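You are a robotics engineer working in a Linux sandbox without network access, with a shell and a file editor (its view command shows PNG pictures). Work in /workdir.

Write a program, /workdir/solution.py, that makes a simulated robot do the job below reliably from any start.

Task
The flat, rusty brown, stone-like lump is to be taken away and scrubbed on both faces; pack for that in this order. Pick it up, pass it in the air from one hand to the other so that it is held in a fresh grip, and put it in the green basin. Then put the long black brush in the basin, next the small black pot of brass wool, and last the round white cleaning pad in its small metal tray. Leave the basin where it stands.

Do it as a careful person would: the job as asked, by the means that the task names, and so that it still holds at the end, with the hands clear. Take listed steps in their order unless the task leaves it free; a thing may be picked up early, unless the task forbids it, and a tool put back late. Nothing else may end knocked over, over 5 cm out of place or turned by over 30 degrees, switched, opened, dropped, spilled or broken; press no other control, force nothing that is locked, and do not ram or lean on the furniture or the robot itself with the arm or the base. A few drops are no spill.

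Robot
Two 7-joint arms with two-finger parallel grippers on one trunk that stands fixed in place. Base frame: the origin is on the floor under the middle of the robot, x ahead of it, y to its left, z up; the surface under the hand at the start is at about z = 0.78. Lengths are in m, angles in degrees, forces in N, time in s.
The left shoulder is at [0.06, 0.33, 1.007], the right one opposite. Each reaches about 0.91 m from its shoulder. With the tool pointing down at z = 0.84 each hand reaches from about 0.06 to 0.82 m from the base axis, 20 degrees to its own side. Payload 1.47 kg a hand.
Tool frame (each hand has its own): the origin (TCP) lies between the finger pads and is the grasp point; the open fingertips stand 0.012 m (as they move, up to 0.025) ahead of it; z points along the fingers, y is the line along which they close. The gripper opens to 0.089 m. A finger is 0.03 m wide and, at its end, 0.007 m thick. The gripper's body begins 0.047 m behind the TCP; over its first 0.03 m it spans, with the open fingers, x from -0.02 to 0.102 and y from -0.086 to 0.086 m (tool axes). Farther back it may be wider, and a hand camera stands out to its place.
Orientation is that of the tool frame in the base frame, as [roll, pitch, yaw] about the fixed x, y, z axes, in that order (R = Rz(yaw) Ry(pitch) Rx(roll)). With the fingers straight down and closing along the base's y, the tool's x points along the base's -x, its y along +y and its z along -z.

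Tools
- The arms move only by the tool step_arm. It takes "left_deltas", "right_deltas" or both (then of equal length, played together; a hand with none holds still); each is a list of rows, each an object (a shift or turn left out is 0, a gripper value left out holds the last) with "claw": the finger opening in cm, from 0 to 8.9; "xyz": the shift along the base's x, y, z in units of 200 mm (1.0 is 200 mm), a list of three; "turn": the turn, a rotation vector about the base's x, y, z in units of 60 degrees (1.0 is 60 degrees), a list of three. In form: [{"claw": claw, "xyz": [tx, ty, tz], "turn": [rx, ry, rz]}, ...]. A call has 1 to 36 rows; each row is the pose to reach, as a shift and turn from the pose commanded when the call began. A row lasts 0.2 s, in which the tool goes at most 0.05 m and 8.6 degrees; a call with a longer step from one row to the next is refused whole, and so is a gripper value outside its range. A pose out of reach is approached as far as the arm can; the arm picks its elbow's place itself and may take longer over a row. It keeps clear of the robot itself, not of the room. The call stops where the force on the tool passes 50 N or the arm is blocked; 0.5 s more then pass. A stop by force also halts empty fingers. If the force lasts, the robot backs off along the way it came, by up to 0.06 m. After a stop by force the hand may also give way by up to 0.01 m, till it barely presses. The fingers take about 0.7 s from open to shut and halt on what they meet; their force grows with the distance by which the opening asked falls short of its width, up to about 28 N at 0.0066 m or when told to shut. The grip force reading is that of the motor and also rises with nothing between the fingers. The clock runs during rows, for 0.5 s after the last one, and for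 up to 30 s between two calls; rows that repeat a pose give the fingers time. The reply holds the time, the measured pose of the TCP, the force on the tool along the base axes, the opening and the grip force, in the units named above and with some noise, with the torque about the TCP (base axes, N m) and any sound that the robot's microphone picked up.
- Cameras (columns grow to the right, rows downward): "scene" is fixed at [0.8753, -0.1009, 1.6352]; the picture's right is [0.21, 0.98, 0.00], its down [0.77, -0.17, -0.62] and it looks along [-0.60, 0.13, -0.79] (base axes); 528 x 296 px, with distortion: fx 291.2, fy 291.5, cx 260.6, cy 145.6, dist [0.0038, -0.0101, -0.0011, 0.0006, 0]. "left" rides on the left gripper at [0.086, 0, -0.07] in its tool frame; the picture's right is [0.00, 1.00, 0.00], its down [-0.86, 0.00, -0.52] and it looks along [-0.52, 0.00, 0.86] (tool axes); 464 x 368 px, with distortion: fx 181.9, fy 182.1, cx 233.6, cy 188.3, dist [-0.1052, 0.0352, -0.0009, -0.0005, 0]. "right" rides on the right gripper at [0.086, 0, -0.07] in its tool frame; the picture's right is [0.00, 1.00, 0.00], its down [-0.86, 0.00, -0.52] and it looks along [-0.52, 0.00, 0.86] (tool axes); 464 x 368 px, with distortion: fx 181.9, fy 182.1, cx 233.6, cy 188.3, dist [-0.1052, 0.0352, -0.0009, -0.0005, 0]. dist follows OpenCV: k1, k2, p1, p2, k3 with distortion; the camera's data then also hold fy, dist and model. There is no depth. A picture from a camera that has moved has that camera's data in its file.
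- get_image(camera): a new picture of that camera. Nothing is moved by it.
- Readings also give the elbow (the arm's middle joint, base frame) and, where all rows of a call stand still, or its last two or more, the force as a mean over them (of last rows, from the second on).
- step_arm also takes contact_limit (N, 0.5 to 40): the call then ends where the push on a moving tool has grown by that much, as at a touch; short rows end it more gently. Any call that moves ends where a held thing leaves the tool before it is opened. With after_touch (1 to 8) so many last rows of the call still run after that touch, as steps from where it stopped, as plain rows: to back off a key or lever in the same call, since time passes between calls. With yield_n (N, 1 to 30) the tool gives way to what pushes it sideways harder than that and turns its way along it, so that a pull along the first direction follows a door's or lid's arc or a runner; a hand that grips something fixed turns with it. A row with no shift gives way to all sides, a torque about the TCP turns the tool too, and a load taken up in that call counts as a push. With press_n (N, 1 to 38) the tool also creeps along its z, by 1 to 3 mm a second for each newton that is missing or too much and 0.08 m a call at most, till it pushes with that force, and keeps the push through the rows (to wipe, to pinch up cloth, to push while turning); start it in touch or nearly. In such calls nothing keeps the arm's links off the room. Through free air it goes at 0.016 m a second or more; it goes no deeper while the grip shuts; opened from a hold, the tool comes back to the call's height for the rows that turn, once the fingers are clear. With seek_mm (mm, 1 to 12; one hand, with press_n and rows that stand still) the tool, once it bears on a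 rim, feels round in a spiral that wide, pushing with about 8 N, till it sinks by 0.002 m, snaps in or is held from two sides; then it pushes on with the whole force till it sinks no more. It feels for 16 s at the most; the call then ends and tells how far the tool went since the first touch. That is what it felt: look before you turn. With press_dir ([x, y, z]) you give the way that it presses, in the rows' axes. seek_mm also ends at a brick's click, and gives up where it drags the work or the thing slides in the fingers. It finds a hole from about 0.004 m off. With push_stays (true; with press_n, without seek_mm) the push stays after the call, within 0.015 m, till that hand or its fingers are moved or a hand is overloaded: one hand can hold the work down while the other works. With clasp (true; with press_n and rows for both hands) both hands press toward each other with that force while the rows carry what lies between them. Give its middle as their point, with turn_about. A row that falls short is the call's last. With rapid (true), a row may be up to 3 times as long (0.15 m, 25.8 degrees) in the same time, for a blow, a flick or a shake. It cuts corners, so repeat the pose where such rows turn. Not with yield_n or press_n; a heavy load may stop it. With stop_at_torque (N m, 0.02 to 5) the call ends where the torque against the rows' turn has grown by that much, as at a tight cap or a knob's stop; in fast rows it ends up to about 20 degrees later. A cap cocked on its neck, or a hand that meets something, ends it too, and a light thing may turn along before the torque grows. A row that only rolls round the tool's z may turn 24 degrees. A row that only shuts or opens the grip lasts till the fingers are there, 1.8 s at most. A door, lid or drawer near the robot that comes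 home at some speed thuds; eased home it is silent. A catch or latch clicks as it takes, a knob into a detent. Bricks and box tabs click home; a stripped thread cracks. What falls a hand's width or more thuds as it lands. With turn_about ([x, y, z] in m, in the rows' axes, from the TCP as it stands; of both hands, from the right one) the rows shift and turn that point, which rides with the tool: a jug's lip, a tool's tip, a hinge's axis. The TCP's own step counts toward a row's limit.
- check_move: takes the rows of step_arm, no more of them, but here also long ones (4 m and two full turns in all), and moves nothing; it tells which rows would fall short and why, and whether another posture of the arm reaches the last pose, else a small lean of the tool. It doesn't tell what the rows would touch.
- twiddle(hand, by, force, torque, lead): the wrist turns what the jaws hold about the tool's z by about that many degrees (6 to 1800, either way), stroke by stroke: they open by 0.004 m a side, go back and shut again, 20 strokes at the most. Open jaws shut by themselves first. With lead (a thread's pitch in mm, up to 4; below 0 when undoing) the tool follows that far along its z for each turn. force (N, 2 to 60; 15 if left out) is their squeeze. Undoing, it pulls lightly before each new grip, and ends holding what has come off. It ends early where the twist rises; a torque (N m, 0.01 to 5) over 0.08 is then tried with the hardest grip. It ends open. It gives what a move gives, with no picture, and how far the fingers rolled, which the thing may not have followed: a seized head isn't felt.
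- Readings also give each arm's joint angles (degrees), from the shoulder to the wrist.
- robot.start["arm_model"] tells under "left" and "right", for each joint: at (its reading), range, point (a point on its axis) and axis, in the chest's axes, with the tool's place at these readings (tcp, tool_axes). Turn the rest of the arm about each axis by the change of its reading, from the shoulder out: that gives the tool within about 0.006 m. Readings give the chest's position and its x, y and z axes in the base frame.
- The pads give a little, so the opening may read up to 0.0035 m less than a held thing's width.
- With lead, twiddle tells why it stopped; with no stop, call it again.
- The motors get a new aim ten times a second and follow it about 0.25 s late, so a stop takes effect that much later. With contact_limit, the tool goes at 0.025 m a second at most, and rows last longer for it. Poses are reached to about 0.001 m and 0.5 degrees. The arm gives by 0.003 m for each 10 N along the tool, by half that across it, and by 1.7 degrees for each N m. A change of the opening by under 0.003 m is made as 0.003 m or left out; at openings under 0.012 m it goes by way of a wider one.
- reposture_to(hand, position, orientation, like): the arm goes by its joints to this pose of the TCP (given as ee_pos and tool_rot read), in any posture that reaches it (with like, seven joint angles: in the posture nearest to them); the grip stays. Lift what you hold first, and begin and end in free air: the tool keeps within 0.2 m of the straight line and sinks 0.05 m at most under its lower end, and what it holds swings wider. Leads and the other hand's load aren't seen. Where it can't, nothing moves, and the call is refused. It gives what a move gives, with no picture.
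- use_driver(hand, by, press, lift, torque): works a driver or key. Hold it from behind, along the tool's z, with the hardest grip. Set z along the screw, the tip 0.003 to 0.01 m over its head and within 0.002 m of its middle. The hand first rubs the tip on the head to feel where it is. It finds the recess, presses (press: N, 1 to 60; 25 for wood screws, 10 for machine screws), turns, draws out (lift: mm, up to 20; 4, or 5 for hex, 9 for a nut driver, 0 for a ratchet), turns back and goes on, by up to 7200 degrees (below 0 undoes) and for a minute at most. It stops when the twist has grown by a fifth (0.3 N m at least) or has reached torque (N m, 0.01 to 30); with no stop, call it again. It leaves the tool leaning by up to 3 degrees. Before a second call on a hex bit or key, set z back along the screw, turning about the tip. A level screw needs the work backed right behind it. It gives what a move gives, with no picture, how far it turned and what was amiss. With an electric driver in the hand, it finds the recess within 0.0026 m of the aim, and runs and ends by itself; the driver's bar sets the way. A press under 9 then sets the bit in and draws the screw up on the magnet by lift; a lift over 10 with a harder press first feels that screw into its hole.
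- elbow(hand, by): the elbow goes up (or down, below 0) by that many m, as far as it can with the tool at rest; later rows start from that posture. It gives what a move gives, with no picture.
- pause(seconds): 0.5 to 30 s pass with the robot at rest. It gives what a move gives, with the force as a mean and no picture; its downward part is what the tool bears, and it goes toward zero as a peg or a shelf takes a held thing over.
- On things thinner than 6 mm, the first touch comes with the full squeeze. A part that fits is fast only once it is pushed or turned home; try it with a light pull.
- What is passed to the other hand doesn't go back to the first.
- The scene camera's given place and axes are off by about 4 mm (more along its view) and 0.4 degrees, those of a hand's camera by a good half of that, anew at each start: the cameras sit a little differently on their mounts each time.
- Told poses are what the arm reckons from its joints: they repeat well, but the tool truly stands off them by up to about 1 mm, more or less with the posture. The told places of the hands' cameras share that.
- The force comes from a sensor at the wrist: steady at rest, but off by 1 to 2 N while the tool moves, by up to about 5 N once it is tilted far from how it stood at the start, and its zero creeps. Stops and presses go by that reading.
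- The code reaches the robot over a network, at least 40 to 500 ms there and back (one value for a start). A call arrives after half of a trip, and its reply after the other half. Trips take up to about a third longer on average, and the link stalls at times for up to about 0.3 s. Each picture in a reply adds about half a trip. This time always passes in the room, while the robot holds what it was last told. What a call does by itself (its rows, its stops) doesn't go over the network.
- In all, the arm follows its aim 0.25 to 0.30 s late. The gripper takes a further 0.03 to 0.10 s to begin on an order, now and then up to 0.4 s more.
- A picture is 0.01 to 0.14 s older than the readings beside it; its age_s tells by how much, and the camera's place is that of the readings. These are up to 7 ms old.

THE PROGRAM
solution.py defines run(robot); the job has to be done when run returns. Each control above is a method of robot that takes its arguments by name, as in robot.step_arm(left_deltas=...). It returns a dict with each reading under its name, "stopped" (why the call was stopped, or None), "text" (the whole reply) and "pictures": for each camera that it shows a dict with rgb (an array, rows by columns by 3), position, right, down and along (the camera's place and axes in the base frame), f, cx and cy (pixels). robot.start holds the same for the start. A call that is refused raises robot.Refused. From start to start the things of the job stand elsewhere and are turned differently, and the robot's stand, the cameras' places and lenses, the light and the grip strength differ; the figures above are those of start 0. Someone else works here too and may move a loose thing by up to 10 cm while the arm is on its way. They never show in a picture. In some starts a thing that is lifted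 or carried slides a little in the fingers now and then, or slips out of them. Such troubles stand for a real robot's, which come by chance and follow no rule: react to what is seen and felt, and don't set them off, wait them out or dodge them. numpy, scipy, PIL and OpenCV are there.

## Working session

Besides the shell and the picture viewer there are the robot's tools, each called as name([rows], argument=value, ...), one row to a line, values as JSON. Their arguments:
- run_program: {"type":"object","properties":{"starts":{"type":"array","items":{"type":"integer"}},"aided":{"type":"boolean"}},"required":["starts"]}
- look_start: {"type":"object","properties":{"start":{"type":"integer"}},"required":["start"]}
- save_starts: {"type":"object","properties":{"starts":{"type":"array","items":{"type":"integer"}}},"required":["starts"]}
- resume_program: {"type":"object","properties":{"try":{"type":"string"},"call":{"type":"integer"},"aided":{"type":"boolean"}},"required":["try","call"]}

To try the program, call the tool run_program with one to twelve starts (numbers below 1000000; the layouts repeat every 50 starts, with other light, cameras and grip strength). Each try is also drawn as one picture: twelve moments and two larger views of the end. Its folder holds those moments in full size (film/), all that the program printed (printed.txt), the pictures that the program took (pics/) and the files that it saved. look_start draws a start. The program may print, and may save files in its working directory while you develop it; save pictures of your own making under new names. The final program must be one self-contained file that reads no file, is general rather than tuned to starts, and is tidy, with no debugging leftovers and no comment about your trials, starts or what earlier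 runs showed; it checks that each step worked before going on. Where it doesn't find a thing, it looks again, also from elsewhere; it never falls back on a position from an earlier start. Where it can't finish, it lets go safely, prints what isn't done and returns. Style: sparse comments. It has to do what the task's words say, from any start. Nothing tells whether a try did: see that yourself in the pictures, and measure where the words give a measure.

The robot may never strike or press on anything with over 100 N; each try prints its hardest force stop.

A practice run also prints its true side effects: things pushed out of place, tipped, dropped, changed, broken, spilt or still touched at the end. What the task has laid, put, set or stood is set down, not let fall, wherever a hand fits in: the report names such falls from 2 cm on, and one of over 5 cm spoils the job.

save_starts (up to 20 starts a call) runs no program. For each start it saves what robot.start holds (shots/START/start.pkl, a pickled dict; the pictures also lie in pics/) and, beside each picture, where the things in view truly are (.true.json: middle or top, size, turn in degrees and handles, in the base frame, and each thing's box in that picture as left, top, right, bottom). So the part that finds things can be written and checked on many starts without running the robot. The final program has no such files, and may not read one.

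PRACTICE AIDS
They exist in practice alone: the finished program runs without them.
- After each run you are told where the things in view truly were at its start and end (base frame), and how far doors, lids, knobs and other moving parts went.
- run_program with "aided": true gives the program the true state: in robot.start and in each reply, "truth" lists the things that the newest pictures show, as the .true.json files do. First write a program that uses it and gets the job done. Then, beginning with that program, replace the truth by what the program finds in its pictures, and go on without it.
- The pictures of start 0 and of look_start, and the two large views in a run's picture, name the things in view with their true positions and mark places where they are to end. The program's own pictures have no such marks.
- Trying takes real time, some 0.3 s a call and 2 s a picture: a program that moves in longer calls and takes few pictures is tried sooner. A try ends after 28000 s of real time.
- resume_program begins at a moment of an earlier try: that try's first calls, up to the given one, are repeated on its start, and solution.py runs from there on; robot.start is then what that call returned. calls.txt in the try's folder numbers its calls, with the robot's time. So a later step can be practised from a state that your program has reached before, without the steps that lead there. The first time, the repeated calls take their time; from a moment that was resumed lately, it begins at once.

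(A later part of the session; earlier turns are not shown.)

```bash
cd /workdir/dev; cat p2_vision.py
```

```text
# ---------------------------------------------------------------- the things

@dataclass
class Find:
    """Where a thing lies. Roll is its turn about its own length; 180 is upside down."""
    score: float
    xy: np.ndarray
    angle: float = 0.0
    roll: float = 0.0

    @property
    def axes(self):
        return about(UP, self.angle) @ about([1, 0, 0], self.roll)


@dataclass
class Hold:
    """A way to grip from above. The nudge, made just before closing, turns a straight side flush with a finger."""
    xy: np.ndarray
    yaw: float
    cost: float = 0.0
    nudge: np.ndarray = None

    def distance(self, other):
        """How far a finger would have to move from one to the other, roughly."""
        return np.hypot(np.linalg.norm(self.xy - other.xy), wrap(self.yaw - other.yaw) / 1000)


def greenness(red):
    return ramp(red, -0.2, -0.5)


def rustiness(view):
    """How well each pixel fits the lump's colour; the basin throws green light on what lies in it."""
    _, red, blue = view.smooth_tones()
    rust = ramp(red, 0.05, 0.13) * ramp(red, 0.6, 0.45) * ramp(blue, -0.3, -0.2)
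    return np.where(view.in_basin, ramp(red, -0.35, -0.15), rust).astype(np.float32)


def not_basin(view):
    return np.where(view.in_basin, 1 - greenness(view.smooth_tones()[1]), 0.5).astype(np.float32)


def find_basin(view, near, half):
    """The middle of the green rim; the score is the share of the rim that is seen."""
    radius, band = RIM_RADIUS, 0.012
    grid = Grid(near, half + radius + band, 0.002)
    _, red, _, seen = view.colours(at_height(grid.xy, RIM_TOP - 0.004))
    green = (greenness(red) - 0.5) * seen
    score = grid.mean(green, radius, radius - band) - grid.mean(green, radius + band, radius)
    score[np.abs(grid.xy - near).max(axis=-1) > half] = 0
    index = np.unravel_index(score.argmax(), score.shape)
    return Find(float(score[index]), grid.xy[index])


def clutter(view, grid):
    """The cells where something other than bare bench or basin shows, and the cells that are in sight."""
    bright, red, blue = view.smooth_tones()
    off_colour = np.hypot(red, 0.7 * blue)
    plain = (off_colour < 0.04) & (view.clear > 0) & ~view.in_basin
    level = np.median(bright[plain]) if plain.any() else np.median(bright)
    thin = cv2.morphologyEx(bright, cv2.MORPH_BLACKHAT, np.ones((11, 11), np.uint8)) > 0.3
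    bare = (off_colour < 0.07) & (blue - red < 0.06) & (bright > level - 0.6) & ~thin
    bare |= view.in_basin & (greenness(red) > 0.5)
    points = at_height(grid.xy, TABLE + 0.01)
    taken = view.sample(1 - bare.astype(np.float32), points) > 0.5
    return ndimage.binary_opening(taken, np.ones((2, 2))), view.sample(view.clear, points) > 0.99


def wires(view, grid, body):
    """The cells where something thin and bright shows on the bench, and where it goes on over this body."""
    glint = cv2.morphologyEx(view.smooth_tones()[0], cv2.MORPH_TOPHAT, np.ones((5, 5), np.uint8)) > 0.06
    labels, _ = ndimage.label(glint & ~view.in_basin & (view.clear > 0), np.ones((3, 3)))
    lengths = np.bincount(labels.ravel(), ~view.cover(body).ravel())
    return view.sample(np.float32((labels > 0) & (lengths[labels] >= 8)), at_height(grid.xy, TABLE + 0.022)) > 0.4


class Ground:
    """The room that is left between the things on the bench or in the basin."""

    def __init__(self, grid, taken):
        self.grid = grid
        self.room = np.ones(taken.shape)
        if taken.any():
            self.room = (ndimage.distance_transform_edt(~taken) - ndimage.distance_transform_edt(taken)) * grid.cell

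    def clearance(self, points):
        low = points[..., 2] < TABLE + 0.036
        return np.where(low, self.grid.read(self.room, points[..., :2]), 1).min(axis=-1)


class Thing:
    """Sizes are in m; spot is the place meant for it in the basin, tips the height of the fingertips in a grip."""

    touch, sure, headroom = 4.0, 0.6, 0.0
    spot_angle = None
    plain_from_afar, fell_at = True, None

    def bears(self, lean):
        """Whether a hand that leans so far can carry it."""
        return True

    def may_have_tumbled(self, xy):
        return self.fell_at is not None and np.linalg.norm(xy - self.fell_at) < 0.22

    def fits(self, width):
        """Whether jaws that stand this far apart have it between them."""
        return self.widths[0] < width < self.widths[1]

    def search(self, view, near, half, least):
        """The finds that score this much at least, the best first. Only what has fallen is sought in the basin."""
        finds = [find for find in self.find(view, near, half)
                 if find.score > least and find.xy[0] > BENCH_EDGE and np.abs(find.xy - near).max() < half + 0.02
                 and (self.fell_at is not None or view.level(find.xy) == TABLE)]
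        return sorted(finds, key=lambda find: -find.score)

    def footprint(self, find, grown=0.0):
        return find.xy + circle(self.radius + grown)

    def body(self, find, level, grown=0.0):
        return prism(self.footprint(find, grown), level, level + self.height)

    def holds(self, find):
        return [Hold(find.xy, yaw) for yaw in range(-180, 180, 10)]

    def tip_height(self, find):
        return self.tips

    def review(self, load, view, pose):
        """Corrects the load by a picture of it in the hand, where that matters."""


class Lump(Thing):
    name = "rusty lump"
    height, width, opening, touch = 0.024, 0.081, OPEN, 12.0
    widths = 0.076, 0.0865
    area, headroom = 0.0047, 0.03
    spot = 0.05 * heading(PASSING)
    OUTLINE = np.array([(-40.4, -19.4), (-44.5, 7), (-20.2, 34.6), (25.1, 29.7),
                        (44.5, -3.7), (33, -25.5), (20.6, -38.7)]) / 1000
    WIDEST = 0.0065
    CORNERS = np.vstack([at_height(OUTLINE * 0.87, 0.012), at_height(OUTLINE, WIDEST),
                         at_height(OUTLINE * 0.65, -0.012)])
    # Where jaws hold it in balance: the bearing of a straight side, the shift along that side, and a cost.
    SIDES = (139.3, 0.003, 0.0), (28.5, -0.007, 1.2)

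    def bears(self, lean):
        return -16 <= lean <= 9

    def frame(self, find, level):
        return at_height(find.xy, level + self.height / 2), find.axes

    def corners(self, centre, axes):
        return self.CORNERS @ axes.T + centre

    def footprint(self, find, grown=0.0):
        outline = self.OUTLINE * (1 + grown / 0.037) * [1, -1 if find.roll else 1]
        edges = np.linspace(outline, np.roll(outline, -1, axis=0), 4, endpoint=False).reshape(-1, 2)
        return find.xy + edges @ spin(find.angle).T

    def holds(self, find):
        centre, axes = self.frame(find, TABLE)
        options = []
        for side, shift, cost in self.SIDES:
            span = self.OUTLINE @ heading(side)
            middle = heading(side) * (span.max() + span.min()) / 2 + heading(side - 90) * shift
            normal = (axes @ np.r_[heading(side), 0])[:2]
            options += [Hold((centre + axes @ np.r_[middle, 0])[:2], bearing(normal) + turn, cost, -0.004 * normal)
                        for turn in (-90, 90)]
        return options

    def tip_height(self, find):
        return 0.0005 if find.roll else 0.004

    def find(self, view, near, half):
        grid = Grid(near, half + 0.06, 0.003)
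        rust = view.sample(rustiness(view) * view.clear, at_height(grid.xy, TABLE + 0.018))
        score = grid.mean(rust, 0.036) - grid.mean(rust, 0.065, 0.052)
        peaks = grid.peaks(score, 0.06, 0.3, most=3)
        return [self.fit_lying(view, grid.xy[index]) for _, index in peaks]

    def fit_lying(self, view, xy):
        match = Silhouettes([view.toward(xy)], rustiness)

        def corners(x, roll):
            return self.corners(*self.frame(Find(0, xy + x[:2] / 1000, x[2], roll), view.level(xy)))

        def refine(x, roll):
            fit = optimize.minimize(lambda y: -match.within(corners(y, roll)), x, method="Nelder-Mead",
                                    options={"initial_simplex": x + np.vstack([np.zeros(3), np.diag([2, 2, 5])]),
                                             "xatol": 0.1, "fatol": 1})
            return fit.fun, fit.x, roll

        trials = [(np.array([0.0, 0.0, angle]), roll) for angle in range(0, 360, 30) for roll in (0, 180)]
        _, x, roll = min((refine(*trial) for trial in trials), key=lambda fit: fit[0])
        return Find(match.agreement(corners(x, roll)), xy + x[:2] / 1000, x[2], roll)

    def fit_held(self, views, centre, axes, tool):
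        """Corrects its place in a hand with these axes, where it can slide and swing between the pads."""
        match = Silhouettes(views, rustiness)
        spread = np.array([10, 1.5, 6, 2, 25, 2.0])
        area = match.area_of(self.corners(centre, axes))

        def frame(x):
            return centre + tool @ x[:3] / 1000, Rotation.from_rotvec(tool @ x[3:], degrees=True).as_matrix() @ axes

        def misfit(x):
            return 0.002 * np.sum((x / spread) ** 2) - match.within(self.corners(*frame(x))) / area

        fits = [optimize.minimize(misfit, [0, 0, 0, 0, swing, 0], method="Powell", options={"xtol": 0.01})
                for swing in (0, -30, 30)]
        best = frame(min(fits, key=lambda fit: fit.fun).x)
        return *best, match.agreement(self.corners(*best))


class Silhouettes:
    """Compares the outline of a convex body with the pixels of some views that have its colour."""

    def __init__(self, views, likeness):
        self.views = views
        self.masks = [likeness(view) for view in views]
        self.sums = [np.cumsum((2 * mask - 1) * view.clear, axis=1) for mask, view in zip(self.masks, views)]

    def within(self, points):
        """Fitting pixels less other ones inside the outline, summed along its edge by Green's theorem."""
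        total = 0.0
        for view, sums in zip(self.views, self.sums):
            hull = cv2.convexHull(view.project(points).astype(np.float32))[:, 0]
            sides = np.roll(hull, -1, axis=0) - hull
            edge = hull[:, None] + sides[:, None] * np.linspace(0.025, 0.975, 20, dtype=np.float32)[:, None]
            values = cv2.remap(sums, edge[..., 0] - 0.5, edge[..., 1], cv2.INTER_LINEAR, None, cv2.BORDER_REPLICATE)
            total += float(values.mean(axis=1) @ sides[:, 1])
        return total

    def area_of(self, points):
        return max(1.0, sum(float(view.clear[view.cover(points)].sum()) for view in self.views))

    def agreement(self, points):
        around = points + 0.3 * (points - points.mean(axis=0))
        shared = union = 0.0
        for view, mask in zip(self.views, self.masks):
            inside, near = view.cover(points), view.cover(around)
            shared += (mask * view.clear)[inside].sum()
            union += view.clear[inside].sum() + (mask * view.clear)[near & ~inside].sum()
        return float(shared / max(union, 1.0))


class Brush(Thing):
    name = "black brush"
    height, width, opening, tips = 0.018, 0.012, 0.02, 0.0008
    sure, plain_from_afar = 0.52, False
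    area, headroom = 0.0015, 0.06
    spot, spot_angle = np.array([-0.055, 0.0]), 89.0
    LENGTH, HEAD, TO_TUFTS = 0.15, 0.036, 0.117
    # For each roll: the handle's width and height, and how far aside of it the bristles stand.
    LYING = {0: (0.012, 0.006, 0.0), 90: (0.006, 0.012, -0.009), -90: (0.006, 0.012, 0.009), 180: (0.012, 0.012, None)}
    # Places along it with their costs. The flat handle gives little hold, so the pads best take in some bristles.
    GRIPS = ((0.036, 0.0), (0.032, 0.4), (0.05, 0.5), (0.063, 0.8), (-0.03, 1.0), (-0.042, 1.1), (0.018, 1.2),
             (-0.018, 1.3), (-0.054, 1.5), (0.0, 1.8))

    def footprint(self, find, grown=0.0):
        along = np.linspace(-self.LENGTH / 2 - grown, self.LENGTH / 2 + grown, 16)
        return find.xy + box(along, [-0.006 - grown, 0.006 + grown], [0])[:, :2] @ spin(find.angle).T

    def holds(self, find):
        """The longer end points toward the hand's camera where the wrist allows."""
        return [Hold(find.xy + offset * heading(find.angle), find.angle + 180 * (offset > 0) + turn, cost + turn / 200)
                for offset, cost in self.GRIPS if offset < 0.02 or abs(find.roll) != 90 for turn in (0, 180)]

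    def fits(self, width):
        return 0.0045 < width < 0.0072 or 0.0095 < width < 0.016

    def review(self, load, view, pose):
        """Notes how far its tail has swung down between the pads, from its outline against the basin."""
        width, top, _ = self.LYING[load.find.roll]
        if (load.find.xy - load.pose[:2]) @ heading(load.pose[5]) < 0.01:
            return
        handle = box([-self.LENGTH / 2, self.LENGTH / 2], [-width / 2, width / 2], [0, top])
        handle = in_tool(handle @ about(UP, load.pose[5]).T + at_height(load.find.xy, load.level), load.pose)
        pivot = np.array([0, 0, tip_reach(width)])
        match = Silhouettes([view], not_basin)
        area = match.area_of(placed(handle, pose))

        def fit(swing):
            return match.within(placed((handle - pivot) @ about([0, 1, 0], swing) + pivot, pose)) / area - swing / 2000

        swing = max(range(0, 91, 5), key=fit)
        load.swing = swing if swing > 30 else 0

    def find(self, view, near, half):
        """Searches for the straight black handle, then for the end that bears the bristles."""
        grid = Grid(near, half + 0.08, 0.002)
        bright, _, _, seen = view.colours(at_height(grid.xy, TABLE + 0.006))
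        around = cv2.morphologyEx(bright, cv2.MORPH_CLOSE, (grid.radii(0.014) < 0.0145).astype(np.uint8))
        dark = (ramp(around - bright, 0.1, 0.4) * seen).astype(np.float32)
        angles, cells, scores = np.arange(0, 180, 5), Grid([0, 0], 0.08, grid.cell).xy, []
        bare = (self.LENGTH - self.HEAD) / 2
        for angle in angles:
            along, across = np.abs(np.moveaxis(cells @ spin(angle), -1, 0))
            bar = (along < bare) & (across < 0.005)
            border = (along < bare) & (abs(across - 0.012) < 0.003)
            ends = (abs(along - bare - 0.012) < 0.007) & (across < 0.008)
            kernel = bar / bar.sum() - 0.5 * border / border.sum() - 0.5 * ends / ends.sum()
            scores.append(cv2.filter2D(dark, -1, kernel.astype(np.float32)))
        best = np.argmax(scores, axis=0)
        peaks = grid.peaks(np.max(scores, axis=0), 0.04, 0.25, most=16)
        return [self.fit(view, grid.xy[index], angles[best[index]]) for _, index in peaks]

    def strip(self, view, origin, angle, along, across, height):
        """Colours at these distances along (rows) and across (columns) a line."""
        points = origin + box(along, across, [0])[:, :2].reshape(len(along), -1, 2) @ spin(angle).T
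        return view.visible_colours(at_height(points, view.level(origin) + height))

    def fit(self, view, middle, angle):
        def misfit(x, width, top):
            bright = self.strip(view, middle + x[0] * across, angle + x[1], np.linspace(-0.045, 0.045, 24),
                                np.outer([-1, 1], width / 2 + np.array([0.002, -0.002])).ravel(), top)[0]
            return -np.tanh(2 * (bright[:, ::2] - bright[:, 1::2]).filled(0.1)).mean()

        across, finds = heading(angle + 90) / 1000, []
        for roll in self.LYING if self.may_have_tumbled(middle) else [0]:
            shift, turn = optimize.minimize(misfit, [0, 0], self.LYING[roll][:2], "Nelder-Mead",
                                            options={"initial_simplex": [[0, 0], [2, 0], [0, 2]], "xatol": 0.1}).x
            finds += [self.rate(view, middle + shift * across, angle + turn + end, roll) for end in (0, 180)]
        return max(finds, key=lambda find: find.score)

    def end(self, view, middle, angle, roll):
        """Where the dark handle begins on a line, and how sharply."""
        width, top, _ = self.LYING[roll]
        along = np.arange(-0.11 if roll else -0.09, -0.025, 0.001)
        core = self.strip(view, middle, angle, along, [-width / 4, 0, width / 4], top)[0].mean(axis=1)
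        drop = ((core[:-8] + core[2:-6] - core[6:-2] - core[8:]) / 2).filled(0)
        return middle + along[drop.argmax() + 4] * heading(angle), ramp(drop.max(), 0.05, 0.25)

    def tail(self, view, middle, angle, roll):
        """Where the tail end is, and how surely. Where it doesn't show, it is reckoned from the head."""
        tail, sharp = self.end(view, middle, angle, roll)
        if not roll:
            along = np.arange(0, 0.09, 0.001)
            core = self.strip(view, middle, angle, along, [-0.003, 0, 0.003], 0.006)[0].mean(axis=1)
            tufts = np.ma.filled(core > core[:20].mean() + 0.3, False)
            shade = np.ma.masked_where(np.cumsum(tufts) > 0, core - 5 * along).argmin()
            reckoned = middle + (along[shade] - self.TO_TUFTS) * heading(angle)
            in_sight = self.strip(view, reckoned, angle, [-0.012], [0], 0.006)[0].count()
            return (tail, sharp) if in_sight or sharp > 0.9 else (reckoned, 0.7 * tufts.any())
        head, sharp_head = self.end(view, middle, angle + 180, roll)
        whole = min(sharp, sharp_head) * ramp(abs(np.linalg.norm(head - tail) - self.LENGTH), 0.02, 0.01)
        if roll == 180 or whole > 0.7:
            return tail, whole
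        return head - self.LENGTH * heading(angle), 0.7 * sharp_head

    def rate(self, view, middle, angle, roll):
        """How well the picture fits a brush that lies along this line, with its head toward this angle."""
        width, top, aside = self.LYING[roll]
        across = np.linspace(-0.013, 0.013, 27)
        tail, sharp = self.tail(view, middle, angle, roll)
        find = Find(0.0, tail + self.LENGTH / 2 * heading(angle), angle, roll)
        bright, red, blue = self.strip(view, tail, angle, np.linspace(0.006, 0.102, 17), across, top)
        head, cream, _ = self.strip(view, tail, angle, np.linspace(0.121, 0.147, 14), across + (aside or 0), 0.013)
        if min(bright[:, 6:21].count(), head[:, 6:21].count()) < 70:
            return find
        black = bright[:, 10:17].min(axis=1)
        flank = np.ma.array([bright[:, :4].max(axis=1), bright[:, -4:].max(axis=1)]).mean(axis=0)
        dark = ramp((flank[:, None] - bright) / np.maximum(flank - black, 0.2)[:, None], 0.35, 0.65)
        excess, centre = dark.sum(axis=1) / 1000 - width, (dark * across).sum(axis=1) / np.maximum(dark.sum(axis=1), 1)
        bend = np.ma.median(np.abs(centre - np.ma.median(centre)))
        marks = [sharp, ramp(excess, -0.004, -0.0012).mean() ** 2, ramp(excess, 0.009, 0.005).mean(),
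                 ramp(np.ma.median(flank - black), 0.15, 0.4), ramp((blue - red)[:, 11:16].mean(), 0.02, 0.1)]
        tufts = np.abs(head[:, 7:20] - (head[:, 3:16] + head[:, 11:24]) / 2).mean(axis=1)
        warmth, pallor = cream[:, 9:18].mean(axis=1), head[:, 9:18].mean(axis=1) - np.ma.median(black)
        warmer = warmth - np.ma.median(cream[:, [0, 1, 2, -3, -2, -1]], axis=1)
        bristly = (ramp(warmer, 0.0, 0.012).filled(1) * ramp(warmth, 0.09, 0.06) * ramp(pallor, 0.1, 0.3)).mean()
        bristly = ramp(bristly, 0.2, 0.8) * ramp(np.ma.median(tufts), 0.015, 0.045)
        marks.append(0.7 if aside is None else 0.45 + 0.55 * bristly)
        score = np.prod([np.ma.filled(mark, 0.5) for mark in marks])
        # On the bench it has to be told from cables, in the basin only from shadows.
        if view.level(middle) == TABLE:
            score *= ramp(bend, 0.0016, 0.0007)
        else:
            score = score ** 0.4 * (ramp(red, -0.6, -0.35) * ramp(blue - red, 0.03, 0.1))[:, 12:15].mean()
        find.score = float(np.ma.filled(score, 0))
        return find


class Disc(Thing):
    """A round thing, found by the colour of its face."""

    @property
    def area(self):
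        return np.pi * self.radius ** 2

    def find(self, view, near, half):
        grid = Grid(near, half + 0.045, max(0.001, half / 200))
        bright, red, blue, seen = view.colours(at_height(grid.xy, view.level(near) + self.face))
        score = self.likeness(grid, bright, red, blue, seen)
        places = [grid.xy[index] for _, index in grid.peaks(score, 0.04, 0.2, most=6)]
        finds = [Find(float(self.rate(view, xy)), xy) for xy in places]
        if self.fell_at is not None:
            finds += [find for find in self.overturned(grid, red, blue, seen) if self.may_have_tumbled(find.xy)]
        return finds

    def overturned(self, grid, red, blue, seen):
        """Upside down, it is a colourless disc."""
        grey = ramp(blue - red, 0.04, 0.09) * ramp(blue - red, 0.4, 0.3) * seen
        edge = grid.mean(grey, self.radius - 0.001, self.radius - 0.005)
        edge -= grid.mean(grey, self.radius + 0.007, self.radius + 0.003)
        score = edge * grid.mean(grey, self.radius - 0.005) ** 2
        return [Find(0.9 * share, grid.xy[index], roll=180) for share, index in grid.peaks(score, 0.04, 0.3)]

    def rings(self, view, xy, radii, height):
        points = xy + np.multiply.outer(radii, circle(1, 32))
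        return view.visible_colours(at_height(points, view.level(xy) + height))


class Pot(Disc):
    name = "pot of brass wool"
    radius, height, width, opening, tips = 0.034, 0.03, 0.0675, 0.086, 0.013
    widths = 0.062, 0.072
    spot = np.array([0.0, 0.047])
    face = 0.024

    def brass(self, red, blue):
        return ramp(blue, -0.12, -0.28) * ramp(red, 0.28, 0.21) * ramp(red, -0.1, 0.0)

    def likeness(self, grid, bright, red, blue, seen):
        brass = self.brass(red, blue) * seen
        return grid.mean(brass, 0.027) - grid.mean(brass, 0.038, 0.027)

    def rate(self, view, xy):
        wool, red, blue = self.rings(view, xy, np.linspace(0.004, 0.022, 10), self.face)
        rim = self.rings(view, xy, np.linspace(0.029, 0.034, 6), self.height)[0].min(axis=0)
        if min(wool.count() / wool.size, rim.count() / rim.size) < 0.5:
            return 0.0
        outside = self.rings(view, xy, [0.033], self.height)
        darker = ramp(wool.mean() - rim, 0.0, 0.2) * (1 - self.brass(*outside[1:])[0])
        return self.brass(red, blue).mean() * darker.mean() ** 2


class Pad(Disc):
    name = "cleaning pad"
    radius, height, width, opening, tips = 0.028, 0.013, 0.0555, 0.07, 0.001
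    widths = 0.05, 0.06
    spot = np.array([0.066, 0.014])
    face = 0.013

    def whiteness(self, red, blue):
        """White is a little bluer than the bench, also in the basin's green light."""
        return ramp(blue - red, 0.03, 0.06) * ramp(blue - red, 0.22, 0.16) * ramp(red, -0.25, -0.15)

    def likeness(self, grid, bright, red, blue, seen):
        around = cv2.morphologyEx(bright, cv2.MORPH_OPEN, np.ones((round(0.06 / grid.cell),) * 2, np.uint8))
        white = self.whiteness(red, blue) * ramp(bright - around, 0.1, 0.25) * seen
        plain = grid.mean(bright ** 2, 0.022) - grid.mean(bright, 0.022) ** 2
        return grid.mean(white, 0.026) - grid.mean(white, 0.034, 0.026) - np.sqrt(np.abs(plain))

    def rate(self, view, xy):
        face, red, blue = self.rings(view, xy, np.linspace(0.002, 0.019, 10), self.face)
        edge = self.rings(view, xy, np.arange(0.02, 0.039, 0.001), self.face)[0]
        step = (edge[:-6] - edge[6:]).max(axis=0)
        if min(face.count() / face.size, step.count() / step.size) < 0.5:
            return 0.0
        edged = ramp(step, 0.04, 0.12).mean()
        return self.whiteness(red, blue).mean() * ramp(face.std(), 0.17, 0.06) * edged ** 2
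```

```bash
cd /workdir/dev; cat p3_motion.py; cat build.py; cat ev.sh
```

```text
# ---------------------------------------------------------------- moving

class Failure(Exception):
    """A step that could not be done."""


class Dropped(Failure):
    """The held thing has left the fingers."""

    def __init__(self, message, where):
        super().__init__(message)
        self.where = where


@dataclass
class Load:
    """What a hand holds: its body in the tool frame, where it lay, and a pose that would set it down again."""
    thing: Thing
    width: float
    body: np.ndarray
    find: Find
    level: float
    pose: np.ndarray
    aside: np.ndarray = None
    by_faces: bool = False
    swing: float = 0.0

    @property
    def lean(self):
        return round(self.pose[3:5] @ heading(self.pose[5]))

    def way_down(self, pose):
        """Poses that lead to this one, round the far end of the load if that has swung down."""
        way = heading(pose[5])
        length = ((placed(self.body, pose) - pose[:3])[:, :2] @ way).max()
        arc = [heading(swing) for swing in np.arange(self.swing, 10, -15)]
        return [shifted(pose, [*(length * (1 - c) * way), length * s + 0.004]) for c, s in arc] + [pose]


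def eased(count):
    """Shares of the way for rows that start and stop softly, none longer than 1 / count."""
    rows = np.arange(1, int(np.ceil(count)) + 4)
    steps = np.minimum(np.minimum(rows / 2, (rows[::-1] - 0.5) / 2.5), 1)
    return np.r_[np.cumsum(steps) / steps.sum(), 1]


class Hand:
    FOLDED, STRETCHED = 0.13, 0.635

    def __init__(self, job, side):
        self.job, self.side = job, side
        self.outward = 1 if side == "left" else -1
        self.shoulder = np.array([0.06, 0.33 * self.outward, 1.007])
        self.yaw = 0.0
        self.load = None
        first = View(job.reading["pictures"][side], hidden=own_hand(self.pose, self.width))
        self.tint = first.tint
        self.mount = Mount()
        self.mount.learn(first, self.pose, self.width)

    @property
    def pose(self):
        reading = self.job.reading
        axes = Rotation.from_euler("xyz", reading[self.side + "_tool_rot"], degrees=True).as_matrix()
        return pose_of(reading[self.side + "_ee_pos"], axes, self.yaw)

    @property
    def width(self):
        return self.job.reading[self.side + "_gripper_width"]

    def facing(self, xy):
        return bearing(xy[:2] - self.shoulder[:2])

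    def stretch(self, pose):
        """Distance from the shoulder to the wrist joint."""
        along = axes_of(pose)[:, 2]
        arm = pose[:3] - WRIST * along - self.shoulder
        return np.hypot(np.linalg.norm(arm - (arm @ along) * along) - 0.076, arm @ along)

    def reaches(self, pose):
        return self.FOLDED <= self.stretch(pose) <= self.STRETCHED

    def within_reach(self, pose):
        outward = np.r_[heading(self.facing(pose)), 0] * (0.005 if self.stretch(pose) < self.FOLDED else -0.005)
        nearby = (shifted(pose, k * outward) for k in range(60))
        return next((option for option in nearby if self.reaches(option)), pose)

    def rows(self, poses):
        start = self.pose
        turns = Rotation.from_matrix([axes_of(pose) @ axes_of(start).T for pose in poses]).as_rotvec(degrees=True)
        return [{"xyz": ((pose[:3] - start[:3]) / 0.2).tolist(), "turn": (turn / 60).tolist()}
                for pose, turn in zip(poses, turns)]

    def step(self, rows, **options):
        self.job.reading = self.job.robot.step_arm(**{self.side + "_deltas": rows}, **options)
        return self.job.reading["stopped"]

    def glide(self, goal, touch):
        change = goal - self.pose
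        way = np.linalg.norm(change[:3])
        stride, swing = (0.025, 5.0) if self.load else (0.04, 6.0)
        if touch:
            stride, swing = 0.003 if way < 0.06 else 0.005, 2.0
        count = max(way / stride, (np.hypot(change[3], change[4]) + abs(change[5])) / swing)
        parts = max(1, int(np.ceil(count / 28)))
        for left in range(parts, 0, -1):
            start = self.pose
            poses = start + np.outer(eased(count / parts), (goal - start) / left)
            stopped = self.step(self.rows(poses), **({"contact_limit": touch} if touch else {}))
            self.yaw = start[5] + (poses[-1][5] - start[5]) / (2 if stopped else 1)
            self.check_load()
            if stopped:
                return stopped
        return None

    def move(self, goal, touch=None):
        """Goes straight to a pose. Returns whether it got there without meeting anything."""
        for elbow in (0.05, -0.05, -0.05, 0.1, 0.05):
            stopped = self.glide(goal, touch) or ""
            if "near the robot" in stopped:
                with suppress(self.job.robot.Refused):
                    self.job.reading = self.job.robot.elbow(hand=self.side, by=elbow)
            elif "left the tool" not in stopped:
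                return not stopped
        return False

    def go(self, goal):
        """A move through free air."""
        if not self.move(goal) or np.linalg.norm(self.pose[:3] - goal[:3]) > 0.02:
            raise Failure(f"the {self.side} hand could not get to {np.round(goal[:3], 2).tolist()}")

    def safe_height(self):
        return SAFE_HEIGHT + (self.load.thing.headroom if self.load else 0)

    def way_out(self, pose, opening):
        shape = gripper_points(opening)
        return way_out(np.vstack([shape, self.load.body]) if self.load else shape, pose, self.job.basin)

    def rise(self):
        """Goes up clear of the things around, then on to above the basin's rim."""
        start = self.pose
        if start[2] < RIM_TOP:
            out = self.way_out(start, self.width)
            if out.any() or start[2] < TABLE + 0.05 and not self.reaches(raised(start, self.safe_height())):
                self.go(shifted(start, out + ENTRY))
        if self.pose[2] < self.safe_height() - 0.005:
            self.go(self.within_reach(raised(self.pose, self.safe_height())))

    def travel(self, goal):
        self.rise()
        self.go(self.within_reach(goal))

    def check_load(self):
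        if self.load and self.width < 0.4 * self.load.width:
            name, self.load = self.load.thing.name, None
            raise Dropped(f"the {name} slipped from the {self.side} hand", self.pose[:2])

    def open_to(self, opening):
        self.load = None
        if abs(self.width - opening) > 0.0015:
            self.step([{"claw": round(100 * min(opening, OPEN), 2)}])

    def squeeze(self):
        self.step([{"claw": 0}])
        self.step([{}])
        return self.width

    def let_go(self):
        if self.load.by_faces:
            self.slip_out()
            self.go(backed(self.pose, 0.03))
        else:
            self.open_to(self.width + RELEASE)

    def slip_out(self):
        """Opens the leaning jaws while the lower fingertip glides back along the floor from under the load."""
        start, axes = self.pose, axes_of(self.pose)
        lower = -np.sign(axes[2, 1])
        openings = np.linspace(self.width, 0.08, 18)
        tips = np.array([axes @ [0, lower * opening / 2, tip_reach(opening)] for opening in openings])
        back = np.r_[-0.06 * heading(bearing(start[3:5])), 0]
        path = np.outer(np.linspace(0, 1, len(openings)) ** 1.3, back) - (tips - tips[0])
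        rows = self.rows([shifted(start, shift) for shift in path])
        self.load = None
        self.step([{**row, "claw": round(100 * opening, 2)} for row, opening in zip(rows[1:], openings[1:])])

    def look(self, hidden=(), basin=None):
        picture = self.job.robot.get_image(camera=self.side)["pictures"][self.side]
        if not self.load:
            self.mount.learn(View(picture, tint=self.tint), self.pose, self.width)
        hidden = [*own_hand(self.pose, self.width), *hidden]
        return View(picture, axes_of(self.pose) @ self.mount.offset(), self.tint, hidden, basin)

    def look_down(self):
        return self.look(basin=self.job.basin)

    def beyond_load(self, view):
        return view.without([placed(self.load.body * 1.25, self.pose)] if self.load else [])

    def park(self):
        point = np.array([0.32, 0.47 * self.outward, 1.1])
        if np.linalg.norm(self.pose[:3] - point) > 0.02:
            self.travel(make_pose(point, self.facing(point)))

    def unfold(self):
        """Takes a posture with the elbow up and every joint near the middle of its range."""
        for point in ([0.32, 0.47, 1.1], [0.4, 0.28, 1.1], [0.45, 0.4, 1.15]):
            point = np.array(point) * [1, self.outward, 1]
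            yaw = self.facing(point)
            try:
                self.job.reading = self.job.robot.reposture_to(
                    hand=self.side, position=point.tolist(), orientation=[180.0, 0.0, float(yaw)],
                    like=[float(-self.outward * yaw), -30.0, 0.0, 125.0, 0.0, 85.0, 0.0])
            except self.job.robot.Refused:
                continue
            self.yaw = yaw
            return
        raise Failure(f"the {self.side} arm could not take its working posture")
import sys
s=''.join(open(f'/workdir/dev/{p}.py').read() for p in ('p1_core','p2_vision','p3_motion','p4_job'))
open('/workdir/dev/prog.py','w').write(s)
if 'final' not in sys.argv: s+=open('/workdir/dev/wrap.py').read()+f'_USE_TRUTH = {sys.argv[1:]}\n'
open('/workdir/solution.py','w').write(s)
#!/bin/bash
for d in /workdir/runs/$1_start*; do echo "== $(basename $d) $(tail -1 $d/log.txt)"; grep -E "MOVED|SLID|slipped|Stopped|Error|^(BRING|SLIDE|PUT_BACK|GIVE)" $d/log.txt | cut -c1-210; done
```

```bash
cd /workdir/dev; python build.py final; cd ..; wc -l solution.py; awk 'length > 120' solution.py | wc -l; grep -n -i "truth\|open(\|pickle\|start [0-9]\|trial" solution.py; python -m pyflakes solution.py 2>&1 | head; python -c "import solution"; grep -n "print(" solution.py
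```

```text
1543 solution.py
0
529:        trials = [(np.array([0.0, 0.0, angle]), roll) for angle in range(0, 360, 30) for roll in (0, 180)]
530:        _, x, roll = min((refine(*trial) for trial in trials), key=lambda fit: fit[0])
python3.13: No module named pyflakes
452:    def footprint(self, find, grown=0.0):
456:        return prism(self.footprint(find, grown), level, level + self.height)
491:    def footprint(self, find, grown=0.0):
596:    def footprint(self, find, grown=0.0):
1098:                print(f"{slip}; fetching it again")
1129:                print(f"While clearing up, {failure}.")
1540:        print("All four things are in the basin.")
1542:        print(f"Stopped: {failure}. Left undone: {', '.join(thing.name for thing in job.to_do) or 'nothing'}.")
```

```bash
cd /workdir/dev; sed -i 's/        trials = \[(np.array/        guesses = [(np.array/; s/min((refine(\*trial) for trial in trials)/min((refine(*guess) for guess in guesses)/' p2_vision.py; python build.py final; cd ..; grep -n "guess" solution.py; awk 'length > 120' solution.py | wc -l; python -c "import solution"; cp solution.py dev/final_v1.py
```

```text
529:        guesses = [(np.array([0.0, 0.0, angle]), roll) for angle in range(0, 360, 30) for roll in (0, 180)]
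530:        _, x, roll = min((refine(*guess) for guess in guesses), key=lambda fit: fit[0])
0
```

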